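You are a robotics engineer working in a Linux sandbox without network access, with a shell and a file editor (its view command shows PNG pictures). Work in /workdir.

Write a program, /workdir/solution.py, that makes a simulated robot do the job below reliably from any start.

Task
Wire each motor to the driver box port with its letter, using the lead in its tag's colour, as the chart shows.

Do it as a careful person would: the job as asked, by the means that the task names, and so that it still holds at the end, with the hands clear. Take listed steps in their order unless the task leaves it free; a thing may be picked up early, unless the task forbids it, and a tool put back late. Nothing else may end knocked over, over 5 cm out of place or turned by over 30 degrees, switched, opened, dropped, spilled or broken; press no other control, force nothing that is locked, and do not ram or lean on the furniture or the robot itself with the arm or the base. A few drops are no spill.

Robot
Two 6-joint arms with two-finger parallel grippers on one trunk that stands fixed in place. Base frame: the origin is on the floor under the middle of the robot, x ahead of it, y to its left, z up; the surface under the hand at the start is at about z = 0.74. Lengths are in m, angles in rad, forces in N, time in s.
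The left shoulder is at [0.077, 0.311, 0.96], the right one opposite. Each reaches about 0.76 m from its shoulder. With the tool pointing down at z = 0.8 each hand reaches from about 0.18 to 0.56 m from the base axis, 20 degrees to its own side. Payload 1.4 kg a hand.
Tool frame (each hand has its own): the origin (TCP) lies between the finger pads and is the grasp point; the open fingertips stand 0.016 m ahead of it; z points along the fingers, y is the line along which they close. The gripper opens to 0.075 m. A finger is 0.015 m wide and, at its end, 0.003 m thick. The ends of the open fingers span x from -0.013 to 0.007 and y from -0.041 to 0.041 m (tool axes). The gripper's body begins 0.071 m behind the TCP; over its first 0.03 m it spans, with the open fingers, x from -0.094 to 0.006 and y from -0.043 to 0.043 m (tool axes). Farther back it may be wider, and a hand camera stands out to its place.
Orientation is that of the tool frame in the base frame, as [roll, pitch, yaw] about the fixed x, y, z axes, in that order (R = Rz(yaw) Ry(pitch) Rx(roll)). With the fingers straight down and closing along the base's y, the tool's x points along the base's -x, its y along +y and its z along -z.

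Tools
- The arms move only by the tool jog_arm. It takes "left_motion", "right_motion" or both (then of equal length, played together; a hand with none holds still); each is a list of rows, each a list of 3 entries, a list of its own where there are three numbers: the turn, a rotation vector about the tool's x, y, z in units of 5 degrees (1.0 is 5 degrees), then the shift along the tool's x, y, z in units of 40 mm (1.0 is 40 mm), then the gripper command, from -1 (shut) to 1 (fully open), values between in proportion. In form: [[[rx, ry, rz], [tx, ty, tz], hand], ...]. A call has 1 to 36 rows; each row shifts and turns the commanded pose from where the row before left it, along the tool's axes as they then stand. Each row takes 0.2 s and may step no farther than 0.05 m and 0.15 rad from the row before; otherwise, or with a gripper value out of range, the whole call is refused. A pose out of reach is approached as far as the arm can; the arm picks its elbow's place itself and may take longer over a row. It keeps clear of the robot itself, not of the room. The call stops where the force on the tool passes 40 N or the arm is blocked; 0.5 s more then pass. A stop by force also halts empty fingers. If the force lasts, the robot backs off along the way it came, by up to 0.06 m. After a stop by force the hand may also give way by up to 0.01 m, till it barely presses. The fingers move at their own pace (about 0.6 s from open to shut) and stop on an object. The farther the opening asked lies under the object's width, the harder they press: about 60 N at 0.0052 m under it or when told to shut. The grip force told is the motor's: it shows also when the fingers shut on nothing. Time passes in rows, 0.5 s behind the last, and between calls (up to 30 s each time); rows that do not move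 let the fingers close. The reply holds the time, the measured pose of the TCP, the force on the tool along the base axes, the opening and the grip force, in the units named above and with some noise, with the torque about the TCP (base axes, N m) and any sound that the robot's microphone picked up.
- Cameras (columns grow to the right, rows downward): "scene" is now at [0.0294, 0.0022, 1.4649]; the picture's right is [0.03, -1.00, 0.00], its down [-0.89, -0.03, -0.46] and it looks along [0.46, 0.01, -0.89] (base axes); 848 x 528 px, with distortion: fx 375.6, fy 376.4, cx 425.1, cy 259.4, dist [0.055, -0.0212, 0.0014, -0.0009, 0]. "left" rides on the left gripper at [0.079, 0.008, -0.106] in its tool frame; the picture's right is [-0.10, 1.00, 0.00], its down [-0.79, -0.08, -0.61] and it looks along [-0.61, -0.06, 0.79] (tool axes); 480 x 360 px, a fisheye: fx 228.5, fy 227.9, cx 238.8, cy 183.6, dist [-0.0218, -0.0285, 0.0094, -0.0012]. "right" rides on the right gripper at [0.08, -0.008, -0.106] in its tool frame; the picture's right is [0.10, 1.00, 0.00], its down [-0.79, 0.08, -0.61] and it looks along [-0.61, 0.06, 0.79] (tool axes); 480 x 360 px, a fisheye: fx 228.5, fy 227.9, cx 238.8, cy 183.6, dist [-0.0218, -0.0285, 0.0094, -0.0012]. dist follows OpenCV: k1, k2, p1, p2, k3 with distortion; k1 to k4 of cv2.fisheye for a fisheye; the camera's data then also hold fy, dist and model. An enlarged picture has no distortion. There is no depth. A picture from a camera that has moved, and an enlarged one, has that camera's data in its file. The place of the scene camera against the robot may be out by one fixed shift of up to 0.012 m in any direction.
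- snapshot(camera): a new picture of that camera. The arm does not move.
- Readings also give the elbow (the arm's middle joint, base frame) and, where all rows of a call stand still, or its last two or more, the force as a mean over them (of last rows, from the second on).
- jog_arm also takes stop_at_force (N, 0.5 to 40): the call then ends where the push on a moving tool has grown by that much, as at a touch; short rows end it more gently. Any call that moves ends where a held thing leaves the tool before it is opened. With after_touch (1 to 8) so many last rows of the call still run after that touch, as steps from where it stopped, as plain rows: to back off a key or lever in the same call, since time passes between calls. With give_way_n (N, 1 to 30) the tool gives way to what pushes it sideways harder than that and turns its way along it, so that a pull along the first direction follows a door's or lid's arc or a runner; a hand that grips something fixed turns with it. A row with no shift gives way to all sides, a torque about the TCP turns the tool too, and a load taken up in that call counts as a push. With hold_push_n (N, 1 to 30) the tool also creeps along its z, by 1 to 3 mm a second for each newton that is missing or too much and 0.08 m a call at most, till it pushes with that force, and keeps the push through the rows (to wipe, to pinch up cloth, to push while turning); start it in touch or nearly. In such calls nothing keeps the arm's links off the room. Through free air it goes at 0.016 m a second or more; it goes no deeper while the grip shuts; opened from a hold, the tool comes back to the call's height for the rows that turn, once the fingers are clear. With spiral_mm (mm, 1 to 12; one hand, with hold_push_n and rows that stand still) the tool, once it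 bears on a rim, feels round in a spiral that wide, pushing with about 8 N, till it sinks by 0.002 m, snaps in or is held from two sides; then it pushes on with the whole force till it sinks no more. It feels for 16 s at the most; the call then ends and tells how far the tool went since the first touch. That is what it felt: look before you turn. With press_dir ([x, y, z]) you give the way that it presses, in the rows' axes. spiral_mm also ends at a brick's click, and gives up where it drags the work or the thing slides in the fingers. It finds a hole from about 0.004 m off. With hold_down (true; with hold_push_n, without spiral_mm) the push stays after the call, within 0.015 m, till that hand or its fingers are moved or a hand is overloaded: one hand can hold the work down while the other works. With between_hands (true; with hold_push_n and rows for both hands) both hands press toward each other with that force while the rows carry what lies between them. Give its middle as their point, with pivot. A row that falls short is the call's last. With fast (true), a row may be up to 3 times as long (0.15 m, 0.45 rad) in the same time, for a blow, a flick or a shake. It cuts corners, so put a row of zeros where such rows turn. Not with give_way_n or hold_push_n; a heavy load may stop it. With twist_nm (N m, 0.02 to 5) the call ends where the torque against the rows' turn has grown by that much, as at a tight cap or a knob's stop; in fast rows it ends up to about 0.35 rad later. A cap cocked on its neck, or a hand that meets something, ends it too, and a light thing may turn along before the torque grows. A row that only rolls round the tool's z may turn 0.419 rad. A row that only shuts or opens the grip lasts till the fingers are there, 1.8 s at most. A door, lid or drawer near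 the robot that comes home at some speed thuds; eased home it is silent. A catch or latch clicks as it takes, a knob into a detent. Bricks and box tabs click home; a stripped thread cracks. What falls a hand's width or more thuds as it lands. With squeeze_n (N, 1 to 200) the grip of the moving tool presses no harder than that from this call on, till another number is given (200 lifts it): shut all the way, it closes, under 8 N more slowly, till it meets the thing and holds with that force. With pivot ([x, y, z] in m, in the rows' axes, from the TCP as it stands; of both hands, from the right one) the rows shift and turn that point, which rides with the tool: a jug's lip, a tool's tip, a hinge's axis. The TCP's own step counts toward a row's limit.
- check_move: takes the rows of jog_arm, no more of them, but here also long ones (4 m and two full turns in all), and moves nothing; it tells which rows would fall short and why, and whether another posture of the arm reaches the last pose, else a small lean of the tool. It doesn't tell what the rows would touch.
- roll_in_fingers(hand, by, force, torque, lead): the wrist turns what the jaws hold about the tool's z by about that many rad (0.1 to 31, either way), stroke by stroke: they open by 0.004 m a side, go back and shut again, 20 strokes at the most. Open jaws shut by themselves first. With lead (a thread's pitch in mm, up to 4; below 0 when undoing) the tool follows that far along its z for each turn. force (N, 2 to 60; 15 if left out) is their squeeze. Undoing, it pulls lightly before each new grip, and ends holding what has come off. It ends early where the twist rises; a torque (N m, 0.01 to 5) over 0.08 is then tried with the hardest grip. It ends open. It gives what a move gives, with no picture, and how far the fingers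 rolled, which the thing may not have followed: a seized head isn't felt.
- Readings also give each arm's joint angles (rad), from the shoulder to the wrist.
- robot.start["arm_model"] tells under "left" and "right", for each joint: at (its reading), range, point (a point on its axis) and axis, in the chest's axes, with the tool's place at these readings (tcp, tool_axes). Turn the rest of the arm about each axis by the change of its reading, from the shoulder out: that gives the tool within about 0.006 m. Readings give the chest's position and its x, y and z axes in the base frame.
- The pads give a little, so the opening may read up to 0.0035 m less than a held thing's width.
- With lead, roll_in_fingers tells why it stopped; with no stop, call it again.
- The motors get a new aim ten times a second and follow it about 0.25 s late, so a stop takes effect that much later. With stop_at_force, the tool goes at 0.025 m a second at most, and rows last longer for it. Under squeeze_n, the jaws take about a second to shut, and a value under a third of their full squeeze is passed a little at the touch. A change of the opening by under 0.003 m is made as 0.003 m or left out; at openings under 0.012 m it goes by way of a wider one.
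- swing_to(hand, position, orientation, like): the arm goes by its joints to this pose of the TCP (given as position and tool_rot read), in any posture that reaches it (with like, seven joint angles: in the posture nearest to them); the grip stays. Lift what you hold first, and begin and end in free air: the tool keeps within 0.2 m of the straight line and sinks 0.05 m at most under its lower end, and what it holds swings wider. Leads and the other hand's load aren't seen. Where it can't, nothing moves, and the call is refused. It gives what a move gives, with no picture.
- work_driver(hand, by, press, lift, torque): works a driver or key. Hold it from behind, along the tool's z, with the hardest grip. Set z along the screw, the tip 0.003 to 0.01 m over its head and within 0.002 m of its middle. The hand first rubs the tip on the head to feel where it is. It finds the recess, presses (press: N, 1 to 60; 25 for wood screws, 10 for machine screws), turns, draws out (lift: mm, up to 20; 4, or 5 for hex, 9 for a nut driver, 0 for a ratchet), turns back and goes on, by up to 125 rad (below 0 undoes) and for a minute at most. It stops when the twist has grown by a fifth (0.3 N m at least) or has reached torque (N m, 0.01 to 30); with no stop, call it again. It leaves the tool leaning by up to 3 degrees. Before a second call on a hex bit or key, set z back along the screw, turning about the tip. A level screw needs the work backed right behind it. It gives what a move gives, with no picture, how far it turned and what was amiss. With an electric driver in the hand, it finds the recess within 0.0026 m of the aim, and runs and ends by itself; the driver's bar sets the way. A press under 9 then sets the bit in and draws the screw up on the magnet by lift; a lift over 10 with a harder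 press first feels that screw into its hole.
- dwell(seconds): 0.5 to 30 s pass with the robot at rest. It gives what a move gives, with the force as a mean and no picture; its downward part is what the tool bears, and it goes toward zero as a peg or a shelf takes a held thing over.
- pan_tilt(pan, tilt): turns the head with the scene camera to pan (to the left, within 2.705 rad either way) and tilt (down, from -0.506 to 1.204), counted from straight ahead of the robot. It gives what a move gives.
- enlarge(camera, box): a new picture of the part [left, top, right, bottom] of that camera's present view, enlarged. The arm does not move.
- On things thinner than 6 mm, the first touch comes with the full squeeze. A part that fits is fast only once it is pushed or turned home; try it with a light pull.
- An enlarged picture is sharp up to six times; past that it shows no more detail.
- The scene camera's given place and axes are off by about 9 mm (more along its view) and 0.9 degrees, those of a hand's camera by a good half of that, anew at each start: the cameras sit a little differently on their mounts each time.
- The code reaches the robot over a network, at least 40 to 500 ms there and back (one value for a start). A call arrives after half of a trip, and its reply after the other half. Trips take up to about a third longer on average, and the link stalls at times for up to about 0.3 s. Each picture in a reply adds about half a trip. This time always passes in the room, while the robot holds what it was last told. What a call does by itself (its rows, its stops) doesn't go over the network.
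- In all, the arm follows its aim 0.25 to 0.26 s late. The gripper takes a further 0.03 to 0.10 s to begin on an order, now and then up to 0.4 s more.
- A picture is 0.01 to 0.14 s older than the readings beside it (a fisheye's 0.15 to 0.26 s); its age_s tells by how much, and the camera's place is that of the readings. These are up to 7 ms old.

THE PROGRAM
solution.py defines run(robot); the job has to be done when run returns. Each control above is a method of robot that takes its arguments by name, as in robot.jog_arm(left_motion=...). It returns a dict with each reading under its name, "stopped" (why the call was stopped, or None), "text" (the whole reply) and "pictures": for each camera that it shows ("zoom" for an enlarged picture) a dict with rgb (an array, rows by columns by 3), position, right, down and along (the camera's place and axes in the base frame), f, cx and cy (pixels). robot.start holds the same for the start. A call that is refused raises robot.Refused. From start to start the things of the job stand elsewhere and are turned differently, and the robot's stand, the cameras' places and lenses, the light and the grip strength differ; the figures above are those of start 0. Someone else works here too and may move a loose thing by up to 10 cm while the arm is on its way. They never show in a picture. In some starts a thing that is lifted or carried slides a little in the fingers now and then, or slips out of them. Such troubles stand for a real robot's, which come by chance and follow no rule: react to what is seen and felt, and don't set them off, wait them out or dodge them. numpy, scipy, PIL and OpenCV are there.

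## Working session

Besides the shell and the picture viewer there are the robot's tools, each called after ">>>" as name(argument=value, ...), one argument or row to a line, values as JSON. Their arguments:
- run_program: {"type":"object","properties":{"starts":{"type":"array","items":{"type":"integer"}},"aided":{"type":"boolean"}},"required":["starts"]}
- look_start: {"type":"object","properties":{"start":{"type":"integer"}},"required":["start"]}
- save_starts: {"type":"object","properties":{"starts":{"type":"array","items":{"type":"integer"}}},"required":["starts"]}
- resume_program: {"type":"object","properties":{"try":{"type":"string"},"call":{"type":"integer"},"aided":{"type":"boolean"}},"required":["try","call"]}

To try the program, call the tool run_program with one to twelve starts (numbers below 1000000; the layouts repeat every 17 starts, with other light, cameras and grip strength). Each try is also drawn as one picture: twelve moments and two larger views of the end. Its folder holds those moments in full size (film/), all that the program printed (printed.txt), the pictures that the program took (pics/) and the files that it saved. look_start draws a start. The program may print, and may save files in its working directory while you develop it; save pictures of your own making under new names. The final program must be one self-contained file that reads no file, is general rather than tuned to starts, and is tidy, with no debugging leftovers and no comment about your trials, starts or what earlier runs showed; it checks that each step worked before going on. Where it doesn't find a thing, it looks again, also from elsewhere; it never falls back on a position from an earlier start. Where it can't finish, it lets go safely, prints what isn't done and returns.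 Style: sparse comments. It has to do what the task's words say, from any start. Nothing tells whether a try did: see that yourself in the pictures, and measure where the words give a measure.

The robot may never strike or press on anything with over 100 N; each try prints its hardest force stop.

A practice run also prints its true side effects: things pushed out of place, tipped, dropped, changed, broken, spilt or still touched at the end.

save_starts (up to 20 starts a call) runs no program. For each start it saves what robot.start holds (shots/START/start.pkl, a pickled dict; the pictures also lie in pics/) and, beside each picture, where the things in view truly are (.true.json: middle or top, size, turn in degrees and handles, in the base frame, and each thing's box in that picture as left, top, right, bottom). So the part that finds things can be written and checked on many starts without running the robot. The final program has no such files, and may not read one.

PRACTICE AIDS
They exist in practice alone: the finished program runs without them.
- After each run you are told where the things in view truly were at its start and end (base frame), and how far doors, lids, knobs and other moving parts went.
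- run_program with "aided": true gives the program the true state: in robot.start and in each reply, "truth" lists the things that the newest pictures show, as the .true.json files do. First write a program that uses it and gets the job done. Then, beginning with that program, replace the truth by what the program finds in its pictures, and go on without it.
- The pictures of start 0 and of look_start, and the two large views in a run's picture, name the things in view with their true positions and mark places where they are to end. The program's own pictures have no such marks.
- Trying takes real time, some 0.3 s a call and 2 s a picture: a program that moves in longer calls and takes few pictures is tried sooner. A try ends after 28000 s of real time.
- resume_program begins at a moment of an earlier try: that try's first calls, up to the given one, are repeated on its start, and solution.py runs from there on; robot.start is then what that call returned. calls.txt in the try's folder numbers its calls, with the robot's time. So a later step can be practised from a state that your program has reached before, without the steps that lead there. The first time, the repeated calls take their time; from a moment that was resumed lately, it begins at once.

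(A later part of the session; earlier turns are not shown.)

```bash
cd /workdir && cut -c1-200 runs/042_start694/log.txt | grep -v "short \|near \|offset\| rig " | head -90
```

```text
[62 84s] CHECKPOINT 62 
[62 84s] plug red [  16.3 -308.1    6.3] [-0.1  0.6 35.8] 0.97 0.97
[62 84s] plug red [  53.8 -371.5    6.3] [ 0.6  1.6 30.5] 0.92 0.95
[62 84s] plug green [ -38.8 -430.9    6.3] [-0.1 -0.2 13.6] 0.89 0.86
[62 84s] plug green [ -52.7 -372.3    6.4] [-0.5 -0.2 12.7] 0.89 0.85
[63 84s] CARRY red right None [  16.3 -308.1    6.5] [ 0.   0.  35.8] [  16.3 -308.1   55. ] [ 0.   0.  35.8] [ -10.4 -308.1   55. ] [ 0.   0.  35.8] [ -72.6 -308.1   55. ] [ 0.   0.  35.8] [ -80.  -1
[65 91s]  seen [ 6.8  8.1 -0.5] [ 2.8 -1.8  1.4] 1.00 0.96
[67 92s]  plug 1.00 0.94 [ 2.6 -1.9 36.6] miss [ 3.4  1.3 18.6]
[69 94s]  plug 0.98 0.82 [ 2.8 -2.1 37.5] miss [ 1.7  3.1 -0.7]
[72 97s]   held [-1.4 -0.1  1.5] [-1.9 -1.2  0.1] 1.00 38 0.0151
[79 107s] CHECKPOINT 79 
[79 107s] plug red [ -79.4 -180.     6.4] [-0.8 -0.  63.7] 0.97 0.96
[79 107s] plug red [ -37.4 -366.4    6.4] [-0.2  4.7 -0.4] 1.00 0.97
[79 107s] plug green [ -38.7 -430.9    6.3] [-0.1  0.  13.5] 0.90 0.86
[79 107s] plug green [ -60.  -351.2    6.4] [ 0.  -0.2 22.9] 0.97 0.92
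[80 107s] CARRY red right None [ -37.4 -366.4    6.5] [ 0.   0.  -0.4] [ -37.4 -366.4   55. ] [ 0.   0.  -0.4] [ -44.2 -366.4   55. ] [ 0.   0.  -0.4] [ -60.  -366.4   55. ] [ 0.   0.  -0.4] [ -80. -2
[82 114s]  seen [ 3.9 10.1 -1.6] [1.4 4.8 1.8] 0.96 0.94
[84 116s]  plug 1.00 0.92 [1.2 5.3 0.9] miss [ 0.9 -0.4 16.3]
[89 120s] SETBACK the red plug is no longer between the fingers 
[92 123s] CHECKPOINT 92 
[92 123s] plug red [ -80.3 -180.     8.8] [92.5  3.6 61.1] 0.94 0.97
[92 123s] plug red [ -37.6 -364.7    6.4] [0.1 4.6 1.5] 0.99 0.98
[92 123s] plug green [ -38.7 -430.8    6.3] [-0.1 -0.  13.1] 0.89 0.86
[92 123s] plug green [ -60.4 -350.7    6.5] [ 0.  -0.3 22.4] 0.92 0.91
[93 123s] CARRY red right None [ -37.6 -364.7    6.5] [0.  0.  1.5] [ -37.6 -364.7   55. ] [0.  0.  1.5] [ -44.3 -364.7   55. ] [0.  0.  1.5] [ -60.  -364.7   55. ] [0.  0.  1.5] [ -80. -250.   55.] [
[95 129s]  seen [ 4.2 10.5 -1.8] [1.2 4.9 1.9] 0.95 0.95
[97 130s]  plug 1.00 0.94 [1.4 5.3 2.8] miss [-0.3  1.5 15.1]
[102 134s] SETBACK the red plug is no longer between the fingers 
[105 138s] CHECKPOINT 105 
[105 138s] plug red [ -80.2 -180.2    8.8] [92.4  4.9 61.2] 0.93 0.98
[105 138s] plug red [ -37.5 -364.1    6.4] [-0.   4.7  2.6] 1.00 0.97
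[115 138s] plug green [ -38.7 -430.8    6.3] [-0.2 -0.1 13. ] 0.90 0.86
[115 138s] plug green [ -60.1 -350.9    6.5] [-0.  -0.4 20.5] 0.90 0.91
[115 138s] plug green [ -38.7 -430.8    6.3] [-0.2 -0.1 13. ] 0.90 0.86
[115 138s] plug green [ -60.1 -350.9    6.5] [-0.  -0.4 20.5] 0.90 0.91
[116 138s] CARRY green right None [ -60.1 -350.9    6.5] [ 0.   0.  20.5] [ -60.1 -350.9   31.5] [ 0.   0.  20.5] [ -76.5 -402.5   33. ] [ 0.   0.  12.6] [ -76.5 -402.5    8. ] [ 0.   0.  12.6]
[118 149s]  seen [ 5.7 10.9 -0.1] [ 2.7 -1.3  0.3] 0.98 0.90
[120 151s]  plug 0.86 0.82 [ 2.5 -1.5 20.6] miss [ 0.3  0.1 18. ]
[122 152s]  plug 0.84 0.61 [ 1.8 -2.6 22.9] miss [-2.8 -2.6  1.7]
[124 154s]  plug 0.71 0.55 [ 1.8 -1.4 24.6] miss [ 2.5 -2.6 -0.8]
[127 156s]   held fit poor 0.62 15
[128 156s]   held [ 2.5 -1.7  1.8] [-1.5 23.5  0.1] 0.47 9 0.0148
[128 156s] SETBACK the green plug is not in the fingers as it should be 
[135 164s] CHECKPOINT 135 
[135 164s] plug red [ -79.3 -182.1    6.4] [-0.7  0.  68.5] 0.95 0.96
[135 164s] plug red [ -28.7 -358.9    6.4] [-0.3  1.2 -9.9] 0.96 0.97
[151 164s] plug green [ -47.1 -336.7    6.4] [-0.1 -0.8 26.6] 0.91 0.90
[151 164s] plug green [ -38.  -430.8    6.3] [-0.2  0.  11.5] 0.91 0.87
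[151 164s] plug green [ -47.1 -336.7    6.4] [-0.1 -0.8 26.6] 0.91 0.90
[151 164s] plug green [ -38.  -430.8    6.3] [-0.2  0.  11.5] 0.91 0.87
[152 164s] CARRY green right None [ -47.1 -336.7    6.5] [ 0.   0.  26.6] [ -47.1 -336.7   31.5] [ 0.   0.  26.6] [ -74.8 -389.8   33. ] [0.  0.  9.9] [ -74.8 -389.8    8. ] [0.  0.  9.9]
[154 175s]  seen [ 9.1 10.9 -1.1] [ 5.3 -3.5  1.3] 0.95 0.92
[156 177s]  plug 0.99 0.73 [ 2.9 -3.2 26.4] miss [ 3.2  4.  16.3]
[161 181s]  plug 0.95 0.54 [ 2.1 -3.6 28.1] miss [ 7.8 -1.6  7.1]
[166 185s]  plug 0.84 0.53 [ 2.6 -3.9 29.6] miss [ 6.5 -2.5  5.7]
[171 188s]  plug 0.93 0.53 [ 2.8 -3.9 28. ] miss [ 5.8 -3.2  5.8]
[178 195s]   held [-3.5  0.1 -3.4] [1.1 4.7 0. ] 1.00 24 0.0148
[185 204s] CHECKPOINT 185 
[185 204s] plug red [ -81.8 -202.4    6.2] [-0.3  1.3 73.1] 0.96 0.96
[185 204s] plug red [ -56.6 -415.7    6.5] [  0.6   0.8 -10.6] 0.89 0.98
[195 204s] plug green [ -76.2 -393.2    6.4] [-0.3 -0.   9.8] 0.89 0.90
[195 204s] plug green [ -41.  -433.6    6.4] [ 0.1 -0.3 17. ] 0.86 0.86
[195 204s] plug green [ -76.2 -393.2    6.4] [-0.3 -0.   9.8] 0.89 0.90
[195 204s] plug green [ -41.  -433.6    6.4] [ 0.1 -0.3 17. ] 0.86 0.86
[196 204s] CARRY green right None [ -76.2 -393.2    6.5] [0.  0.  9.8] [ -76.2 -393.2   31.5] [0.  0.  9.8] [-119.5 -450.5   33. ] [ 0.   0.  15.5] [-119.5 -450.5    8. ] [ 0.   0.  15.5]
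[198 214s]  seen [ 8.7 12.  -2.6] [ 5.  -2.5  1.7] 0.89 0.92
[200 216s]  plug 1.00 0.83 [ 3.2 -2.  10.3] miss [ 3.5  2.7 14.2]
[205 220s]  plug 0.98 0.67 [ 2.3 -3.9 15.2] miss [ 3.  -1.8  3.3]
[210 224s]  plug 0.98 0.65 [ 2.4 -5.1 14.6] miss [ 1.8 -2.1  1.7]
[213 226s]   held [-2.1  0.1 -0.8] [-0.   2.6 -0. ] 0.93 27 0.0148
[220 235s] CHECKPOINT 220 
[220 235s] plug red [ -97.5 -255.1    6.1] [-0.7  0.1 74.5] 0.92 0.96
[220 235s] plug red [-120.1 -509.     6.3] [ -4.    1.5 -42.5] 0.76 0.98
[226 235s] TOW red right [-218.7 -356.5   16. ] [180.   15.  109.2] [-212.4 -386.1   48.6] [-168.     6.9  126.8] [-213.1 -471.4   48.6] [-168.     6.9  166.3] [-173.3 -406.2   48.6] [-168.     6.9  1
[228 245s]  cable [3.6 2.3 2. ]
[232 253s]  gripped 0.0025 [-3.6  7.7 -1.6] [-1.7 -0.1  0.3] 23.1
[238 263s] CHECKPOINT 238 
[238 263s] plug red [ -19.3 -314.     6.4] [-0.1 -0.4 49.4] 1.00 0.95
[238 263s] plug red [ -74.4 -523.2    6.3] [ -2.2   3.1 -51.7] 0.99 0.98
[239 263s] CARRY red right None [ -19.3 -314.     6.5] [ 0.   0.  49.4] [ -19.3 -314.    55. ] [ 0.   0.  49.4] [ -31.5 -314.    55. ] [ 0.   0.  49.4] [ -60. -314.   55.] [ 0.   0.  49.4] [ -80. -144
[241 269s]  seen [9.8 7.7 1.4] [ 2.3 -2.7 -0.1] 0.90 0.95
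[243 271s]  plug 1.00 0.91 [ 3.1 -2.7 49.1] miss [ 2.   2.5 18.7]
[246 274s]  plug 1.00 0.87 [ 2.9 -2.9 48.5] miss [ 2.9  0.7 -0.5]
[248 275s]  plug 1.00 0.90 [ 2.3 -3.  49. ] miss [-0.1 -1.7  0. ]
[251 278s]   held [-2.1  0.1  1.2] [-0.4 -0.  -0. ] 1.00 38 0.0148
[258 290s] CHECKPOINT 258 
[258 290s] plug red [-80.1  70.1   6.3] [-3.4  0.4 37.9] 0.92 0.97
[258 290s] plug red [-115.2  -97.2    6.4] [  2.1  -2.3 -31.7] 0.96 0.97
[259 290s] CARRY red right 0.019 [-115.2  -97.2    6.5] [  0.    0.  -31.7] [-115.2  -97.2   55. ] [  0.    0.  -31.7] [-80.  -1.  55.] [0. 0. 0.] [-58.  19.  36.] [0. 0. 0.]
[261 299s]  seen [ 7.4 -4.7 -0.4] [-2.1 -4.9 -0.6] 1.00 0.97
```

```bash
cd /workdir && ./final.sh && grep -n "note(\|#D\|REC\|LIMIT\|STRICT\|truth\|open(" solution.py; awk 'length>120' solution.py | wc -l; wc -l solution.py; python3 -m pyflakes solution.py 2>&1 | head; cp solution.py tmp/final_043.py; rm -rf tmp/src_043; cp -r src tmp/src_043; cat src/g_plan.py
```

```text
1274:        return self.first_open(lead, plug, ways, leans)
1276:    def first_open(self, lead, plug, ways, leans):
1313:        return self.first_open(top, plug, ways, CARRYING_LEANS)
0
1807 solution.py
python3.13: No module named pyflakes
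PICK_OPENING = 0.032
RIG_END = MOTOR_Y[0] + MOTOR_PLATE[1, 1]
LANE = -0.08  # plugs travel along the rig this far in front of it
CARRY_Z = 0.055
PLUG_LINE = grid((-0.03, -0.015, 0, 0.02), [0], [0])
SPREAD = 0.175  # a lead opens at least this far before its other plug is dragged along
TABLE_ROOM = np.array([(-0.21, -0.58), (0.15, 0.58)])
PLUGGING_LEANS = (40, 45, 35)
CARRYING_LEANS = PLUGGING_LEANS + (25, 10)

Carry = namedtuple("Carry", "lead hand grasp plug way socket")
Tow = namedtuple("Tow", "lead hand grip way move")


def plug_grasp(lean):
    """The tool's pose in the plug's frame. It holds the body's rear; with a lean below 0 it faces the cable."""
    yaw, x = (0, -8.5 * MM) if lean > 0 else (np.pi, 6.5 * MM)
    return pose(leaning(yaw, np.radians(abs(lean))), (x, 0, -5 * MM)) @ pose(at=-APEX)


def cable_grasp(lean):
    return pose(leaning(0, np.radians(lean)), (-2 * MM, 0, -CABLE_RADIUS)) @ pose(at=-APEX)


def hand_points(opening):
    """Points all over the fingers, the gripper's body and the camera, in the tool frame."""
    camera = np.r_[grid((0.079, 0.103), (-0.02, 0.02), (-0.138, -0.114)), [(0.009, 0, -0.075)]]
    pairs = np.array([pair for hull in hand_hulls(opening) + [camera] for pair in itertools.combinations(hull, 2)])
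    points = np.concatenate([pairs[:, 0] + share * (pairs[:, 1] - pairs[:, 0]) for share in np.linspace(0, 1, 5)])
    return points[np.unique(np.round(points / (5 * MM)), axis=0, return_index=True)[1]]


OPEN_HAND = hand_points(PICK_OPENING)


def middle_of(plugs):
    nose = np.sum([plug[:3, 0] for plug in plugs], 0)
    return flat(*np.mean([plug[:3, 3] for plug in plugs], 0), np.arctan2(nose[1], nose[0]))


def trailer(hitch, rear, stops):
    """The moves of a stiff thing that slides on its rear while its hitch is led through the stops."""
    length, first = norm((hitch - rear)[:2]), np.arctan2(*(hitch - rear)[1::-1])
    moves, now = [], hitch
    for stop in stops:
        count = int(np.ceil(norm(stop - now) / 0.03))
        for now in np.linspace(now, stop, count + 1)[1:]:
            rear = now - length * unit((now - rear) * (1, 1, 0))
            moves.append(flat(*now, wrap(np.arctan2(*(now - rear)[1::-1]) - first)) @ pose(at=-hitch))
    return moves


class Planner:
    """Chooses hands, grasps and ways from what the bench last showed."""

    def __init__(self, bench, hands):
        self.bench, self.hands = bench, hands

    def pairs(self, lead, plugs):
        """Each empty socket with its plug: left goes to left, so that the cable neither loops nor twists."""
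        across = middle_of(plugs)[:3, 1]
        return dict(zip(lead.empty, sorted(plugs, key=lambda plug: -across @ plug[:3, 3])))

    def passes(self, hand, tools):
        """Whether the hand can go through these poses and keep clear, its far parts by a wider margin."""
        steps = [between(start, end, share) for start, end in zip(tools, tools[1:])
                 for share in np.linspace(0, 1, 2 + int(gap(start, end)[0] / 0.04))[1:]]
        margins = 2 * MM + 0.07 * norm(OPEN_HAND)
        return (all(np.all(self.bench.clearance(apply(tool, OPEN_HAND)) > margins) for tool in tools[:1] + steps)
                and hand.can_reach(*tools[::-1]))

    @staticmethod
    def allowed(hand, grip, tools):
        nearer = pose(at=(-0.015, 0, 0)) @ tools[-1]
        return hand.could_go(lifted(grip, 0.1), lifted(grip, -0.012), *tools, nearer, lifted(nearer, 0.07))

    def grasps(self, plug, leans, side):
        """The hands and grasps that can see a plug and take it up, the hand on that side first."""
        for hand, lean in itertools.product(sorted(self.hands, key=lambda hand: -hand.sign * side), leans):
            tool = plug @ plug_grasp(lean)
            hidden = self.bench.hides(apply(plug, corners(PLUG_BODY)), (tool @ hand.camera)[:3, 3])
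            if not hidden and self.passes(hand, [lifted(tool, 0.05), tool]):
                yield hand, plug_grasp(lean)

    def behind_rig(self, plugs, points):
        local = self.bench.local(np.r_[points, [plug[:3, 3] for plug in plugs]])
        return np.mean((local[:, 0] > 0.02) & (np.abs(local[:, 1]) < RIG_END - 0.01)) > 0.02

    def to_lane(self, plugs, plug):
        """The way for a plug from beside the rig to the lane in front of it."""
        rig, local = self.bench.rig, self.bench.local(np.array([other[:3, 3] for other in plugs]))
        x, y, _ = self.bench.local(plug[:3, 3])
        rise = CARRY_Z - PLUG_BODY[1, 2]
        way = [lifted(plug, rise)]
        if x > -0.05 and abs(y) > RIG_END - 0.02:
            outward = np.sign(y) * max(0.0, RIG_END + 0.03 - np.abs(local[local[:, 0] > -0.05, 1]).min())
            back = max(min(LANE + 0.02 - x, -0.035 - local[:, 0].max()), -0.1 - x)
            way += [pose(at=rig[:3, :3] @ (share * back, outward, rise)) @ plug for share in (0.3, 1)]
        return way

    def plug_in(self, lead, plugs, plug, y):
        bench, seat = self.bench, self.bench.seat(y)
        way = self.to_lane(plugs, plug)
        away = bench.local(way[-1][:3, 3])[1] - y
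        if abs(away) > 0.04:
            way.append(bench.rig @ pose(at=(LANE, y + 0.02 * np.sign(away), CARRY_Z)))
        way.append(seat @ pose(at=(-0.045, 0, 0)))
        for hand, grasp in self.grasps(plug, PLUGGING_LEANS, seat[1, 3] + 0.3 * plug[1, 3]):
            tools = [stop @ grasp for stop in way]
            if (hand.can_reach(seat @ pose(at=(0.015, 0, 0)) @ grasp) and self.passes(hand, tools[:-1])
                    and self.allowed(hand, plug @ grasp, tools + [seat @ grasp])):
                return Carry(lead, hand, grasp, plug, way, y)
        return None

    def dragging(self, lead, plug, mate, ys):
        """The cost of taking a plug to each of ys, where its mate would be dragged into another lead."""
        ahead, behind = self.bench.local(np.array([plug[:3, 3], mate[:3, 3]]))[:, 1]
        x, y, _ = self.bench.local(self.bench.others(lead)).T
        side = np.sign(ahead - behind)
        free = side * (y[(x > -0.1) & (x < 0) & (np.abs(y) < MOTOR_Y[1])] - behind)
        drag = side * (ys - behind) - max(SPREAD, abs(ahead - behind))
        return 3 * np.clip(drag - max(0.0, free[free > 0].min(initial=1) - 0.028), 0, 0.04)

    def lay_down(self, lead, plugs, plug, wanted, leans):
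        """Takes a plug along the lane to a free place as near to wanted as it can, with its nose to the rig."""
        bench = self.bench
        first = self.to_lane(plugs, plug)
        start = bench.local(first[-1][:3, 3])[1]
        side = 1 if wanted > start else -1
        ys = wanted + side * np.r_[np.arange(-0.2, -0.03, 0.02), np.arange(-0.02, 0.061, 0.01)]
        spots = grid(LANE + np.array([0, 0.015, -0.025]), ys, np.radians([45, 25, 0, -25, -45]))
        places = [bench.rig @ flat(x, y, PLUG_BODY[1, 2] + 1.5 * MM, yaw) for x, y, yaw in spots]
        mates = [other for other in plugs if other is not plug]
        taken = np.concatenate([bench.others(lead)] + [apply(mate, PLUG_LINE) for mate in mates])
        room = distances([apply(place, PLUG_LINE) for place in places], taken).min(1)
        swing = sum(np.radians(45) * np.clip((wanted - bench.local(other[:3, 3])[1]) / 0.25, -1, 1) for other in mates)
        costs = (np.abs(spots[:, 1] - wanted) + 0.06 * np.abs(spots[:, 2] - swing) + 0.5 * np.abs(LANE - spots[:, 0])
                 + 5 * np.maximum(0.03 - room, 0) + sum(self.dragging(lead, plug, mate, spots[:, 1]) for mate in mates))
        ways = []
        for index in np.argsort(costs)[:120]:
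            place, (_, y, yaw) = places[index], spots[index]
            via = [bench.rig @ flat(LANE, start + 0.17 * side, CARRY_Z, yaw)] if abs(y - start) > 0.2 else []
            if np.any(np.greater(gap(place, plug), (0.04, 0.6))):
                ways.append(first + via + [lifted(place, 0.047), lifted(place, 0.015), place])
        return self.first_open(lead, plug, ways, leans)

    def first_open(self, lead, plug, ways, leans):
        """The first of these ways along which a hand can take the plug."""
        grasps = list(self.grasps(plug, leans, self.bench.local(plug[:3, 3])[1]))
        for way, (hand, grasp) in itertools.product(ways, grasps):
            tools = [stop @ grasp for stop in way]
            if hand.can_reach(tools[-1]) and self.passes(hand, tools) and self.allowed(hand, plug @ grasp, tools):
                return Carry(lead, hand, grasp, plug, way, None)
        return None

    def loose_others(self, lead):
        return [other for other in self.bench.leads if other is not lead and not other.seated and other.in_sight]

    def clasps(self, top, below):
        """The ends of top that come out from under the other lead and then lie over it, with where they come out."""
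        crossings = underpasses(top.points, below.points), underpasses(below.points, top.points)
        for pivot, over in itertools.product(*crossings):
            for piece in pieces(np.r_[top.points, [over]]):
                if distances(pivot, piece) < 0.012 and distances(over, piece) < MM and norm(over - pivot) > 0.02:
                    self.bench.find_plugs(top)
                    yield from ((len(piece), top, below, plug, pivot) for plug in top.plugs
                                if distances(apply(plug, (-0.024, 0, 0)), piece) < 6 * MM)

    def lift_over(self, top, below, plug, pivot, into_bend):
        """Swings a plug of top about pivot, over the cable of the lead below, into its bend or out of it."""
        length, (dx, dy, _) = norm(plug[:3, 3] - pivot), plug[:3, 3] - pivot
        mates = [apply(mate, PLUG_LINE) for mate in top.plugs if mate is not plug]
        taken, options = np.concatenate([self.bench.others(top)] + mates), []
        for share, swing in grid(np.linspace(0.55, 1, 10), np.radians(np.arange(-80, 81, 4))):
            place = flat(*pivot[:2], plug[2, 3], np.arctan2(dy, dx) + swing) @ pose(at=(share * length, 0, 1.5 * MM))
            body = apply(place, PLUG_LINE)
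            room = min(distances(body, taken).min(), self.bench.distance_to_rig(body).min() - 0.01, 0.025)
            inside = depths(body, below.points)
            on_table = self.bench.local(body)[:, 0].min() > TABLE_ROOM[0, 0] + 0.02
            if on_table and room > 8 * MM and (inside[:-1].min() > 0 if into_bend else inside.max() < 0):
                worth = room - (0.03 * abs(share - 0.85) if into_bend else 0.3 * gap(place, plug)[0])
                options.append((worth, [lifted(plug, 0.025), lifted(place, 0.025), place]))
        ways = [way for _, way in sorted(options, key=lambda option: -option[0])[:20]]
        return self.first_open(top, plug, ways, CARRYING_LEANS)

    def unclasp(self, lead):
        """Where two loose leads are twisted round each other, lifts the upper plug over, into the other's bend."""
        found = [clasp for other in self.loose_others(lead)
                 for clasp in (*self.clasps(lead, other), *self.clasps(other, lead))]
        return self.lift_over(*min(found, key=lambda clasp: clasp[0])[1:], into_bend=True) if found else None

    def caught(self, lead, other):
        """The plugs of the other lead that lie inside this one's bend."""
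        self.bench.find_plugs(other)
        return [plug for plug in other.plugs if depths(plug[None, :3, 3], lead.points)[0] > 0]

    def holds_down(self, lead, other):
        """Whether a plug of the other lead lies inside this one's bend, with its cable leading out beneath."""
        over = underpasses(lead.points, other.points)
        beneath = [place for place in underpasses(other.points, lead.points) if distances(place, over) > 0.02]
        return bool(beneath and self.caught(lead, other))

    def lift_out(self, lead, other):
        """Lifts a plug of the other lead out of this one's bend, where towing has left it caught."""
        for plug in self.caught(lead, other):
            bend = farthest(other.points, [mate[:3, 3] for mate in other.plugs])
            return self.lift_over(other, lead, plug, bend, into_bend=False)
        return None

    def step_over(self, lead):
        """Walks a lead inward by its two plugs in turn, so that it is lifted off another and does not drag it."""
        plugs, leans = lead.plugs, CARRYING_LEANS
        hooked = any(other.asides and self.holds_down(lead, other) for other in self.loose_others(lead))
        if not hooked or len(plugs) < 2 or self.behind_rig(plugs, lead.points):
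            return None
        inward = -np.sign(self.bench.local(middle_of(plugs)[:3, 3])[1])
        outer, inner = sorted(plugs, key=lambda plug: inward * self.bench.local(plug[:3, 3])[1])
        behind, ahead = (self.bench.local(plug[:3, 3])[1] for plug in (outer, inner))
        if abs(ahead - behind) < 0.11:
            return self.lay_down(lead, plugs, inner, ahead + 0.13 * inward, leans)
        return self.lay_down(lead, plugs, outer, ahead - 0.07 * inward, leans)

    def by_plug(self, lead, plugs, points):
        """The next move with a plug in the hand, or None. The port comes first, once the other plug is past it."""
        if len(plugs) != len(lead.empty) or self.behind_rig(plugs, points):
            return None
        pairs, leans = self.pairs(lead, plugs), CARRYING_LEANS
        y, side = lead.port if lead.port in pairs else lead.motor, np.sign(lead.motor - lead.port)
        if len(pairs) > 1 and (self.bench.local(pairs[lead.motor][:3, 3])[1] - y) * side < 0.02:
            return self.lay_down(lead, plugs, pairs[lead.motor], y + 0.047 * side, leans)
        in_front = self.bench.local(pairs[y][:3, 3])[0] < 0
        return (self.plug_in(lead, plugs, pairs[y], y)
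                or self.lay_down(lead, plugs, pairs[y], y, leans + (-10, -25) * bool(in_front)))

    def push_again(self, lead, y):
        """The move for a plug that sits in its socket but is not home."""
        lead.pushed_again.add(y)
        plug = self.bench.seat(y) @ pose(at=(-4 * MM, 0, 0))
        for hand in sorted(self.hands, key=lambda hand: -hand.sign * plug[1, 3]):
            if hand.can_reach(plug @ plug_grasp(40)):
                return Carry(lead, hand, plug_grasp(40), plug, [], y)
        return None

    def grips(self, lead):
        """Hands and tool poses on the cable, best first: at its bend, or behind its last loose plug."""
        bench, found = self.bench, []
        ends = [plug[:3, 3] for plug in lead.plugs] or lead.points[[np.argmax(bench.local(lead.points)[:, 0])]]
        frames = strands(lead.points)
        spots = np.array([frame[:3, 3] for frame in frames]).reshape(-1, 3)
        spans, room = distances(spots, ends), distances(spots, bench.others(lead))
        plugged = [point for other in bench.leads if other is not lead and other.seated for point in other.points]
        room[distances(spots, plugged) < 0.015] = -1
        wanted = 0.055 if lead.seated else np.max(spans, initial=0, where=spans < 0.2)
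        for frame, span, free in zip(frames, spans, room):
            for yaw, lean in itertools.product((0, np.pi), (15, 25, 35)):
                askew = abs(wrap(heading(frame) + yaw - heading(bench.rig)))
                if span > 0.035 and abs(span - wanted) < 0.08 and askew < 1.8 and free >= 0:
                    cost = abs(span - wanted) + 8 * max(0.0, 0.028 - free) + 0.001 * lean + 0.02 * askew
                    found.append((cost, frame @ flat(0, 0, 0, yaw) @ cable_grasp(lean)))
        for (_, tool), hand in itertools.product(sorted(found, key=lambda item: item[0]), self.hands):
            hidden = bench.hides(apply(tool, [APEX]), (lifted(tool, 0.035) @ hand.camera)[:3, 3])
            if hand.sign * tool[1, 3] > -0.15 and not hidden and self.passes(hand, [lifted(tool, 0.06), tool]):
                yield hand, tool

    def tracks(self, lead, hitch, rear, keep_off):
        """Ways to tow the lead to open ground and out of the outline keep_off, as (cost, moves), best first."""
        bench, found = self.bench, []
        rot, others = bench.rig[:3, :3], cKDTree(bench.others(lead)[:, :2])
        ends = np.array([plug[:3, 3] for plug in lead.plugs] or [rear])
        loose = np.r_[ends, lead.points[distances(lead.points, ends) < norm(hitch - rear) + 0.03][::25]]
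        outward = rot[:, 1] * np.sign(bench.local(hitch)[1])
        angles = np.radians(np.arange(0, 360, 20))
        for out, length, angle in grid((0, 0.06, 0.12), (0.05, 0.09, 0.13, 0.17, 0.21, 0.26), angles):
            direction = rot @ (np.cos(angle), np.sin(angle), 0)
            stops = [hitch + out * outward, hitch + out * outward + length * direction]
            goal = bench.local(stops[-1])[:2]
            tethered = any(norm(goal - (-0.04, y)) > 0.24 for y in lead.seated)
            off_table = np.any((goal < TABLE_ROOM[0]) | (goal > TABLE_ROOM[1]))
            if tethered or off_table or norm(stops[-1] - hitch) < 0.045 or direction @ unit(hitch - rear) < -0.3:
                continue
            moves = trailer(hitch, rear, stops)
            trail, after = np.concatenate([apply(move, ends) for move in moves[1:]]), apply(moves[-1], loose)
            ahead = bench.local(trail[-len(ends):])[:, 0]
            cost = out + length + 8 * max(0.0, 0.02 - bench.distance_to_rig(trail).min())
            cost += 4 * max(0.0, 0.045 - bench.distance_to_rig(trail[-len(ends):]).min())
            cost += 4 * max(0.0, -0.15 - ahead.min()) + 3 * max(0.0, ahead.max() - 0.02)
            cost += 5 * max(0.0, 0.025 - others.query(after[:, :2])[0].min(initial=1))
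            if keep_off is None:
                cost += 5 * max(0.0, 0.018 - others.query(trail[:, :2])[0].min(initial=1))
            else:
                cost += 8 * max(0.0, 0.03 + depths(after, keep_off).max())
                cost += 4 * max(0.0, RIG_END + 0.05 - (bench.local(after)[:, 1] * np.sign(lead.motor)).min())
            found.append((cost, moves))
        return sorted(found, key=lambda item: item[0])[:25]

    def tows(self, lead, keep_off=None):
        """Tows that can be made, best first."""
        tried, found = [], []
        for hand, grip in self.grips(lead) if lead.in_sight else ():
            if any(np.all(np.less(gap(grip, other), (0.02, 0.3))) for other in tried):
                continue
            hitch = apply(grip, APEX)
            rear = middle_of(lead.plugs)[:3, 3] if lead.plugs else farthest(lead.points, [hitch])
            raised = lifted(turned_about(rear, 0.25 * np.cross(unit(hitch - rear), UP)) @ grip, 0.005)
            handicap = 0.02 * len(tried) + 15 * max(0.0, 0.016 - distances(hitch, self.bench.others(lead)))
            for cost, moves in self.tracks(lead, hitch, rear, keep_off):
                way = [move @ raised for move in moves] + [lifted(moves[-1] @ grip, 0.003)]
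                found.append((cost + handicap, Tow(lead, hand, grip, way, moves[-1])))
            tried.append(grip)
            if len(tried) > 8:
                break
        for _, tow in sorted(found, key=lambda item: item[0]):
            if self.passes(tow.hand, [tow.grip] + tow.way[::2] + tow.way[-1:]):
                yield tow

    def by_cable(self, lead, keep_off=None):
        """A tow that leaves the plugs where they can be taken up, if there is one among the best."""
        others = []
        for tow in itertools.islice(self.tows(lead, keep_off), 30):
            plugs, points = [tow.move @ plug for plug in lead.plugs], apply(tow.move, lead.points)
            if keep_off is None and len(plugs) == len(lead.empty) and not self.by_plug(lead, plugs, points):
                others.append(tow)
            elif self.allowed(tow.hand, tow.grip, tow.way):
                return tow
        return next((tow for tow in others if self.allowed(tow.hand, tow.grip, tow.way)), None)

    def make_room(self, move):
        """A move that takes aside a loose lead which this move would drag along, or None."""
        bench, lead = self.bench, move.lead
        y = np.median(bench.local(lead.points)[:, 1]) if len(lead.points) else 0.0
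        if lead.seated or abs(y) < RIG_END - 0.05:
            return None
        before = np.r_[lead.points, apply(bench.rig, [(-0.1, np.sign(y) * 0.2, 0)])]
        if isinstance(move, Tow):
            sure = swept = np.r_[before, apply(move.move, lead.points)]
        else:
            back = self.to_lane(lead.plugs, move.plug)[-1][:3, 3] - move.plug[:3, 3]
            sure, swept = (np.r_[before, lead.points + share * back] for share in (0.45, 0.8))
        for other in self.loose_others(lead):
            in_the_way = np.sum(depths(other.points, sure) > 8 * MM) > 25
            if in_the_way and other.asides < (1 if self.holds_down(lead, other) else 4):
                other.asides += 1
                bench.find_plugs(other)
                return (other.asides > 1 and self.lift_out(lead, other)) or self.by_cable(other, swept)
        return None

    def next_move(self, lead):
        if lead.stuck:
            return self.push_again(lead, lead.stuck[0])
        self.bench.find_plugs(lead)
        if not lead.seated and lead.untangles < 6 and lead.in_sight:
            move = self.unclasp(lead) or self.step_over(lead)
            if move:
                lead.untangles += 1
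                return move
        ways = [lambda: self.by_plug(lead, lead.plugs, lead.points), lambda: self.by_cable(lead)]
        if lead.misses % 3 == 2:
            ways.reverse()
        move = ways[0]() or ways[1]()
        return move and (self.make_room(move) or move)
```

>>> run_program(
  starts=[714,715,716,717,718,719,720,721,722,723,724,725],
)

```text
start 714: the program ran to its end; ended at 501 s after 402 calls; force stops 1, the hardest at 40 N; side effects: none; picture: runs/043_start714/film.png
truly, at the start (base frame, m): red lead middle [0.499, -0.289, 0.743]; red plug middle [0.603, -0.268, 0.746], turned -101.0 degrees; red plug middle [0.591, -0.327, 0.746], turned -101.0 degrees; yellow lead middle [0.294, 0.44, 0.743]; yellow plug middle [0.398, 0.441, 0.746], turned -106.0 degrees; yellow plug middle [0.381, 0.383, 0.746], turned -106.0 degrees; green lead middle [0.346, -0.424, 0.743]; green plug middle [0.449, -0.434, 0.746], turned -79.0 degrees; green plug middle [0.437, -0.376, 0.746], turned -79.0 degrees; blue lead middle [0.473, 0.343, 0.743]; blue plug middle [0.549, 0.272, 0.746], turned -116.0 degrees; blue plug middle [0.576, 0.326, 0.746], turned -116.0 degrees
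truly, at the end (base frame, m): red lead middle [0.362, 0.114, 0.759]; red plug middle [0.446, 0.219, 0.776], turned -87.0 degrees; red plug middle [0.447, 0.019, 0.776], turned -90.0 degrees; yellow lead middle [0.35, 0.098, 0.759]; yellow plug middle [0.447, 0.142, 0.776], turned -90.0 degrees; yellow plug middle [0.447, 0.057, 0.776], turned -90.0 degrees; green lead middle [0.35, -0.099, 0.759]; green plug middle [0.447, -0.142, 0.776], turned -90.0 degrees; green plug middle [0.447, -0.057, 0.776], turned -90.0 degrees; blue lead middle [0.362, -0.119, 0.759]; blue plug middle [0.447, -0.22, 0.776], turned -92.0 degrees; blue plug middle [0.447, -0.019, 0.776], turned -90.0 degrees

start 715: the program ran to its end; ended at 523 s after 392 calls; force stops 0; side effects: none; picture: runs/043_start715/film.png
truly, at the start (base frame, m): red lead middle [0.463, -0.404, 0.743]; red plug middle [0.54, -0.335, 0.746], turned -65.0 degrees; red plug middle [0.565, -0.389, 0.746], turned -65.0 degrees; yellow lead middle [0.264, 0.36, 0.742]; yellow plug middle [0.356, 0.408, 0.746], turned -79.0 degrees; yellow plug middle [0.367, 0.349, 0.746], turned -79.0 degrees; green lead middle [0.306, -0.51, 0.743]; green plug middle [0.409, -0.5, 0.746], turned -68.0 degrees; green plug middle [0.386, -0.444, 0.747], turned -68.0 degrees; blue lead middle [0.46, 0.27, 0.743]; blue plug middle [0.564, 0.264, 0.746], turned -76.0 degrees; blue plug middle [0.55, 0.322, 0.746], turned -76.0 degrees
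truly, at the end (base frame, m): red lead middle [0.362, 0.069, 0.759]; red plug middle [0.447, 0.17, 0.776], turned -90.0 degrees; red plug middle [0.447, -0.031, 0.776], turned -90.0 degrees; yellow lead middle [0.35, 0.049, 0.759]; yellow plug middle [0.447, 0.092, 0.776], turned -90.0 degrees; yellow plug middle [0.447, 0.007, 0.776], turned -90.0 degrees; green lead middle [0.35, -0.15, 0.759]; green plug middle [0.447, -0.192, 0.776], turned -90.0 degrees; green plug middle [0.447, -0.107, 0.776], turned -90.0 degrees; blue lead middle [0.362, -0.17, 0.759]; blue plug middle [0.447, -0.27, 0.776], turned -90.0 degrees; blue plug middle [0.447, -0.069, 0.776], turned -90.0 degrees
Trying again: the left arm did not get there: out of reach

start 716: the program ran to its end; ended at 475 s after 421 calls; force stops 0; side effects: none; picture: runs/043_start716/film.png
truly, at the start (base frame, m): red lead middle [0.566, -0.311, 0.743]; red plug middle [0.669, -0.287, 0.746], turned -127.0 degrees; red plug middle [0.632, -0.335, 0.746], turned -127.0 degrees; yellow lead middle [0.421, 0.391, 0.743]; yellow plug middle [0.522, 0.414, 0.746], turned -94.0 degrees; yellow plug middle [0.518, 0.354, 0.746], turned -94.0 degrees; green lead middle [0.365, -0.513, 0.743]; green plug middle [0.463, -0.478, 0.746], turned -53.0 degrees; green plug middle [0.427, -0.43, 0.746], turned -53.0 degrees; blue lead middle [0.398, 0.274, 0.743]; blue plug middle [0.497, 0.305, 0.746], turned -89.0 degrees
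truly, at the end (base frame, m): red lead middle [0.367, 0.055, 0.759]; red plug middle [0.447, 0.17, 0.776], turned -90.0 degrees; red plug middle [0.447, -0.031, 0.776], turned -90.0 degrees; yellow lead middle [0.35, 0.049, 0.759]; yellow plug middle [0.447, 0.092, 0.776], turned -90.0 degrees; yellow plug middle [0.447, 0.007, 0.776], turned -90.0 degrees; green lead middle [0.35, -0.149, 0.759]; green plug middle [0.447, -0.192, 0.776], turned -90.0 degrees; green plug middle [0.447, -0.107, 0.776], turned -90.0 degrees; blue lead middle [0.362, -0.17, 0.759]; blue plug middle [0.447, -0.27, 0.776], turned -90.0 degrees; blue plug middle [0.447, -0.069, 0.776], turned -89.0 degrees
Trying again: the fingers do not get around the blue plug

start 717: the program ran to its end; ended at 427 s after 375 calls; force stops 0; side effects: none; picture: runs/043_start717/film.png
truly, at the start (base frame, m): red lead middle [0.491, -0.382, 0.743]; red plug middle [0.577, -0.437, 0.746], turned -109.0 degrees; yellow lead middle [0.421, 0.331, 0.743]; yellow plug middle [0.517, 0.37, 0.746], turned -85.0 degrees; yellow plug middle [0.522, 0.31, 0.746], turned -85.0 degrees; green lead middle [0.406, -0.524, 0.743]; green plug middle [0.508, -0.537, 0.746], turned -81.0 degrees; green plug middle [0.498, -0.478, 0.746], turned -81.0 degrees; blue lead middle [0.562, 0.197, 0.743]; blue plug middle [0.623, 0.11, 0.746], turned -120.0 degrees; blue plug middle [0.654, 0.161, 0.746], turned -120.0 degrees
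truly, at the end (base frame, m): red lead middle [0.412, 0.016, 0.759]; red plug middle [0.497, 0.12, 0.776], turned -90.0 degrees; red plug middle [0.497, -0.081, 0.776], turned -90.0 degrees; yellow lead middle [0.4, -0.001, 0.759]; yellow plug middle [0.497, 0.042, 0.776], turned -90.0 degrees; yellow plug middle [0.497, -0.043, 0.776], turned -90.0 degrees; green lead middle [0.4, -0.2, 0.759]; green plug middle [0.497, -0.242, 0.776], turned -89.0 degrees; green plug middle [0.497, -0.157, 0.776], turned -90.0 degrees; blue lead middle [0.413, -0.214, 0.759]; blue plug middle [0.497, -0.32, 0.776], turned -90.0 degrees; blue plug middle [0.497, -0.119, 0.776], turned -90.0 degrees

start 718: the program ran to its end; ended at 404 s after 357 calls; force stops 0; side effects: none; picture: runs/043_start718/film.png
truly, at the start (base frame, m): red lead middle [0.578, -0.357, 0.743]; red plug middle [0.673, -0.317, 0.746], turned -84.0 degrees; red plug middle [0.68, -0.377, 0.746], turned -84.0 degrees; yellow lead middle [0.272, 0.385, 0.743]; yellow plug middle [0.372, 0.414, 0.746], turned -91.0 degrees; yellow plug middle [0.371, 0.354, 0.746], turned -91.0 degrees; green lead middle [0.404, -0.54, 0.743]; green plug middle [0.507, -0.535, 0.746], turned -70.0 degrees; green plug middle [0.487, -0.478, 0.746], turned -70.0 degrees; blue lead middle [0.43, 0.307, 0.743]; blue plug middle [0.536, 0.304, 0.746], turned -114.0 degrees; wiring chart middle [0.663, -0.057, 0.873], turned -91.0 degrees
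truly, at the end (base frame, m): red lead middle [0.362, 0.069, 0.759]; red plug middle [0.447, 0.17, 0.776], turned -90.0 degrees; red plug middle [0.447, -0.031, 0.776], turned -90.0 degrees; yellow lead middle [0.35, 0.049, 0.759]; yellow plug middle [0.447, 0.092, 0.776], turned -90.0 degrees; yellow plug middle [0.447, 0.007, 0.776], turned -90.0 degrees; green lead middle [0.35, -0.15, 0.759]; green plug middle [0.447, -0.192, 0.776], turned -90.0 degrees; green plug middle [0.447, -0.107, 0.776], turned -90.0 degrees; blue lead middle [0.362, -0.172, 0.758]; blue plug middle [0.447, -0.27, 0.776], turned -91.0 degrees; blue plug middle [0.447, -0.069, 0.776], turned -90.0 degrees

start 719: the program ran to its end; ended at 412 s after 381 calls; force stops 0; side effects: none; picture: runs/043_start719/film.png
truly, at the start (base frame, m): red lead middle [0.615, -0.292, 0.743]; red plug middle [0.705, -0.337, 0.746], turned -104.0 degrees; yellow lead middle [0.446, 0.443, 0.743]; yellow plug middle [0.537, 0.492, 0.746], turned -79.0 degrees; yellow plug middle [0.549, 0.433, 0.746], turned -79.0 degrees; green lead middle [0.342, -0.455, 0.743]; green plug middle [0.443, -0.43, 0.746], turned -59.0 degrees; green plug middle [0.412, -0.379, 0.746], turned -59.0 degrees; blue lead middle [0.61, 0.38, 0.743]; blue plug middle [0.681, 0.306, 0.746], turned -121.0 degrees; blue plug middle [0.712, 0.358, 0.746], turned -121.0 degrees
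truly, at the end (base frame, m): red lead middle [0.412, 0.115, 0.758]; red plug middle [0.497, 0.22, 0.776], turned -90.0 degrees; red plug middle [0.497, 0.019, 0.776], turned -90.0 degrees; yellow lead middle [0.4, 0.1, 0.759]; yellow plug middle [0.497, 0.142, 0.776], turned -90.0 degrees; yellow plug middle [0.497, 0.057, 0.776], turned -90.0 degrees; green lead middle [0.4, -0.1, 0.759]; green plug middle [0.497, -0.142, 0.776], turned -90.0 degrees; green plug middle [0.497, -0.057, 0.776], turned -90.0 degrees; blue lead middle [0.412, -0.121, 0.759]; blue plug middle [0.497, -0.22, 0.776], turned -90.0 degrees; blue plug middle [0.497, -0.019, 0.776], turned -90.0 degrees

start 720: the program ran to its end; ended at 645 s after 436 calls; force stops 0; side effects: none; picture: runs/043_start720/film.png
truly, at the start (base frame, m): red lead middle [0.512, -0.297, 0.744]; red plug middle [0.609, -0.266, 0.746], turned -89.0 degrees; red plug middle [0.613, -0.318, 0.746], turned -85.0 degrees; yellow lead middle [0.446, 0.399, 0.743]; yellow plug middle [0.526, 0.465, 0.746], turned -68.0 degrees; yellow plug middle [0.549, 0.409, 0.746], turned -68.0 degrees; green lead middle [0.484, -0.358, 0.744]; green plug middle [0.556, -0.432, 0.746], turned -119.0 degrees; green plug middle [0.586, -0.379, 0.747], turned -118.0 degrees; blue lead middle [0.558, 0.284, 0.743]; blue plug middle [0.664, 0.265, 0.746], turned -75.0 degrees; blue plug middle [0.649, 0.322, 0.746], turned -75.0 degrees
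truly, at the end (base frame, m): red lead middle [0.412, 0.119, 0.759]; red plug middle [0.497, 0.22, 0.776], turned -90.0 degrees; red plug middle [0.497, 0.019, 0.776], turned -91.0 degrees; yellow lead middle [0.4, 0.1, 0.759]; yellow plug middle [0.497, 0.142, 0.776], turned -90.0 degrees; yellow plug middle [0.496, 0.057, 0.776], turned -90.0 degrees; green lead middle [0.4, -0.099, 0.759]; green plug middle [0.497, -0.142, 0.776], turned -90.0 degrees; green plug middle [0.497, -0.057, 0.776], turned -90.0 degrees; blue lead middle [0.414, -0.113, 0.76]; blue plug middle [0.497, -0.22, 0.776], turned -90.0 degrees; blue plug middle [0.497, -0.019, 0.776], turned -90.0 degrees

start 721: the program ran to its end; ended at 433 s after 402 calls; force stops 0; side effects: none; picture: runs/043_start721/film.png
truly, at the start (base frame, m): red lead middle [0.573, -0.321, 0.743]; red plug middle [0.676, -0.314, 0.746], turned -103.0 degrees; red plug middle [0.663, -0.373, 0.746], turned -103.0 degrees; yellow lead middle [0.412, 0.503, 0.743]; yellow plug middle [0.512, 0.474, 0.746], turned -123.0 degrees; yellow plug middle [0.479, 0.424, 0.746], turned -123.0 degrees; green lead middle [0.424, -0.5, 0.743]; green plug middle [0.524, -0.474, 0.746], turned -59.0 degrees; green plug middle [0.493, -0.423, 0.746], turned -59.0 degrees; blue lead middle [0.58, 0.343, 0.743]; blue plug middle [0.677, 0.308, 0.746], turned -93.0 degrees; blue plug middle [0.681, 0.368, 0.746], turned -93.0 degrees
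truly, at the end (base frame, m): red lead middle [0.412, 0.119, 0.759]; red plug middle [0.497, 0.22, 0.776], turned -90.0 degrees; red plug middle [0.497, 0.019, 0.776], turned -90.0 degrees; yellow lead middle [0.4, 0.099, 0.759]; yellow plug middle [0.497, 0.142, 0.776], turned -90.0 degrees; yellow plug middle [0.497, 0.057, 0.776], turned -90.0 degrees; green lead middle [0.4, -0.099, 0.759]; green plug middle [0.496, -0.142, 0.776], turned -90.0 degrees; green plug middle [0.497, -0.057, 0.776], turned -90.0 degrees; blue lead middle [0.411, -0.122, 0.759]; blue plug middle [0.497, -0.22, 0.776], turned -90.0 degrees; blue plug middle [0.496, -0.02, 0.776], turned -86.0 degrees

start 722: the program ran to its end; ended at 448 s after 412 calls; force stops 0; side effects: none; picture: runs/043_start722/film.png
truly, at the start (base frame, m): red lead middle [0.395, -0.217, 0.743]; red plug middle [0.493, -0.183, 0.746], turned -87.0 degrees; red plug middle [0.496, -0.243, 0.746], turned -87.0 degrees; yellow lead middle [0.443, 0.468, 0.743]; yellow plug middle [0.512, 0.545, 0.746], turned -59.0 degrees; yellow plug middle [0.544, 0.494, 0.746], turned -59.0 degrees; green lead middle [0.357, -0.35, 0.743]; green plug middle [0.452, -0.389, 0.746], turned -95.0 degrees; green plug middle [0.458, -0.329, 0.746], turned -95.0 degrees; blue lead middle [0.583, 0.383, 0.743]; blue plug middle [0.689, 0.382, 0.746], turned -69.0 degrees; blue plug middle [0.667, 0.438, 0.746], turned -69.0 degrees
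truly, at the end (base frame, m): red lead middle [0.362, 0.219, 0.759]; red plug middle [0.447, 0.32, 0.776], turned -90.0 degrees; red plug middle [0.447, 0.119, 0.776], turned -90.0 degrees; yellow lead middle [0.35, 0.2, 0.759]; yellow plug middle [0.447, 0.242, 0.776], turned -90.0 degrees; yellow plug middle [0.447, 0.157, 0.776], turned -90.0 degrees; green lead middle [0.35, 0.001, 0.758]; green plug middle [0.446, -0.042, 0.775], turned -90.0 degrees; green plug middle [0.447, 0.043, 0.776], turned -90.0 degrees; blue lead middle [0.362, -0.017, 0.759]; blue plug middle [0.447, -0.12, 0.776], turned -91.0 degrees; blue plug middle [0.447, 0.081, 0.776], turned -90.0 degrees

start 723: the program ran to its end; ended at 490 s after 386 calls; force stops 0; side effects: none; picture: runs/043_start723/film.png
truly, at the start (base frame, m): red lead middle [0.594, -0.165, 0.743]; red plug middle [0.686, -0.107, 0.746], turned -100.0 degrees; red plug middle [0.676, -0.166, 0.746], turned -100.0 degrees; yellow lead middle [0.316, 0.508, 0.742]; yellow plug middle [0.419, 0.515, 0.746], turned -104.0 degrees; yellow plug middle [0.405, 0.456, 0.746], turned -104.0 degrees; green lead middle [0.397, -0.348, 0.743]; green plug middle [0.5, -0.341, 0.746], turned -70.0 degrees; green plug middle [0.479, -0.285, 0.746], turned -70.0 degrees; blue lead middle [0.411, 0.404, 0.743]; blue plug middle [0.514, 0.403, 0.746], turned -74.0 degrees; blue plug middle [0.497, 0.461, 0.746], turned -74.0 degrees
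truly, at the end (base frame, m): red lead middle [0.416, 0.205, 0.759]; red plug middle [0.496, 0.319, 0.776], turned -87.0 degrees; red plug middle [0.497, 0.119, 0.776], turned -90.0 degrees; yellow lead middle [0.4, 0.199, 0.759]; yellow plug middle [0.497, 0.242, 0.776], turned -90.0 degrees; yellow plug middle [0.497, 0.157, 0.776], turned -90.0 degrees; green lead middle [0.4, 0.001, 0.759]; green plug middle [0.497, -0.042, 0.776], turned -90.0 degrees; green plug middle [0.497, 0.043, 0.776], turned -90.0 degrees; blue lead middle [0.412, -0.02, 0.759]; blue plug middle [0.497, -0.12, 0.776], turned -90.0 degrees; blue plug middle [0.497, 0.081, 0.776], turned -90.0 degrees

start 724: the program ran to its end; ended at 919 s after 882 calls; force stops 0; side effects: none; picture: runs/043_start724/film.png
truly, at the start (base frame, m): red lead middle [0.567, -0.348, 0.743]; red plug middle [0.663, -0.306, 0.746], turned -119.0 degrees; red plug middle [0.633, -0.358, 0.746], turned -119.0 degrees; yellow lead middle [0.41, 0.277, 0.743]; yellow plug middle [0.493, 0.341, 0.746], turned -70.0 degrees; yellow plug middle [0.514, 0.284, 0.746], turned -70.0 degrees; green lead middle [0.464, -0.456, 0.743]; green plug middle [0.522, -0.541, 0.746], turned -129.0 degrees; green plug middle [0.56, -0.494, 0.746], turned -129.0 degrees; blue lead middle [0.511, 0.161, 0.744]; blue plug middle [0.563, 0.072, 0.746], turned -88.0 degrees; blue plug middle [0.561, 0.132, 0.746], turned -88.0 degrees
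truly, at the end (base frame, m): red lead middle [0.438, -0.197, 0.774]; red plug middle [0.471, -0.356, 0.753], turned 94.0 degrees; red plug middle [0.447, -0.081, 0.776], turned -90.0 degrees; yellow lead middle [0.35, 0.001, 0.759]; yellow plug middle [0.447, 0.042, 0.776], turned -90.0 degrees; yellow plug middle [0.447, -0.043, 0.776], turned -90.0 degrees; green lead middle [0.35, -0.201, 0.759]; green plug middle [0.447, -0.242, 0.776], turned -90.0 degrees; green plug middle [0.447, -0.157, 0.776], turned -90.0 degrees; blue lead middle [0.377, -0.2, 0.759]; blue plug middle [0.447, -0.32, 0.776], turned -90.0 degrees; blue plug middle [0.447, -0.119, 0.776], turned -90.0 degrees
Trying again: the red lead is out of sight or reach
Trying again: the red lead is out of sight or reach
Trying again: the red lead is out of sight or reach
Trying again: the red lead is out of sight or reach
Trying again: the red lead is out of sight or reach
Trying again: the red lead is out of sight or reach
Trying again: the green plug did not go into its socket
Trying again: the green plug is no longer between the fingers
Trying again: the red lead is out of sight or reach
Trying again: the red lead is out of sight or reach
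Trying again: the red lead is out of sight or reach
Trying again: the red lead is out of sight or reach
Trying again: the red lead is out of sight or reach
Trying again: the red lead is out of sight or reach
Trying again: the red lead is out of sight or reach
Trying again: the red lead is out of sight or reach
Trying again: the red lead is out of sight or reach
Trying again: the red lead is out of sight or reach
Trying again: the red lead is out of sight or reach
Trying again: the red lead is out of sight or reach
Trying again: the red lead is out of sight or reach
Trying again: the red lead is out of sight or reach
Trying again: the red lead is out of sight or reach
Trying again: the red lead is out of sight or reach
Trying again: the red lead is out of sight or reach
Trying again: the red lead is out of sight or reach
Trying again: the red lead is out of sight or reach
Trying again: the red lead is out of sight or reach
Trying again: the red lead is out of sight or reach
Trying again: the red lead is out of sight or reach
Trying again: the red lead is out of sight or reach
Trying again: the red lead is out of sight or reach
Not done: motor X is not wired to port X with the red lead.

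start 725: the program ran to its end; ended at 403 s after 367 calls; force stops 0; side effects: none; picture: runs/043_start725/film.png
truly, at the start (base frame, m): red lead middle [0.496, -0.357, 0.743]; red plug middle [0.578, -0.304, 0.746], turned -64.0 degrees; red plug middle [0.604, -0.358, 0.746], turned -64.0 degrees; yellow lead middle [0.351, 0.483, 0.743]; yellow plug middle [0.455, 0.479, 0.746], turned -109.0 degrees; yellow plug middle [0.436, 0.423, 0.746], turned -109.0 degrees; green lead middle [0.349, -0.415, 0.743]; green plug middle [0.444, -0.456, 0.746], turned -96.0 degrees; green plug middle [0.45, -0.396, 0.746], turned -96.0 degrees; blue lead middle [0.421, 0.322, 0.743]; blue plug middle [0.525, 0.316, 0.746], turned -76.0 degrees; blue plug middle [0.511, 0.375, 0.746], turned -76.0 degrees
truly, at the end (base frame, m): red lead middle [0.363, 0.124, 0.759]; red plug middle [0.447, 0.22, 0.776], turned -90.0 degrees; red plug middle [0.447, 0.019, 0.776], turned -90.0 degrees; yellow lead middle [0.35, 0.099, 0.759]; yellow plug middle [0.447, 0.142, 0.776], turned -90.0 degrees; yellow plug middle [0.447, 0.057, 0.776], turned -90.0 degrees; green lead middle [0.35, -0.1, 0.759]; green plug middle [0.447, -0.142, 0.776], turned -90.0 degrees; green plug middle [0.447, -0.057, 0.776], turned -90.0 degrees; blue lead middle [0.362, -0.12, 0.759]; blue plug middle [0.447, -0.22, 0.776], turned -90.0 degrees; blue plug middle [0.447, -0.019, 0.776], turned -90.0 degrees
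```

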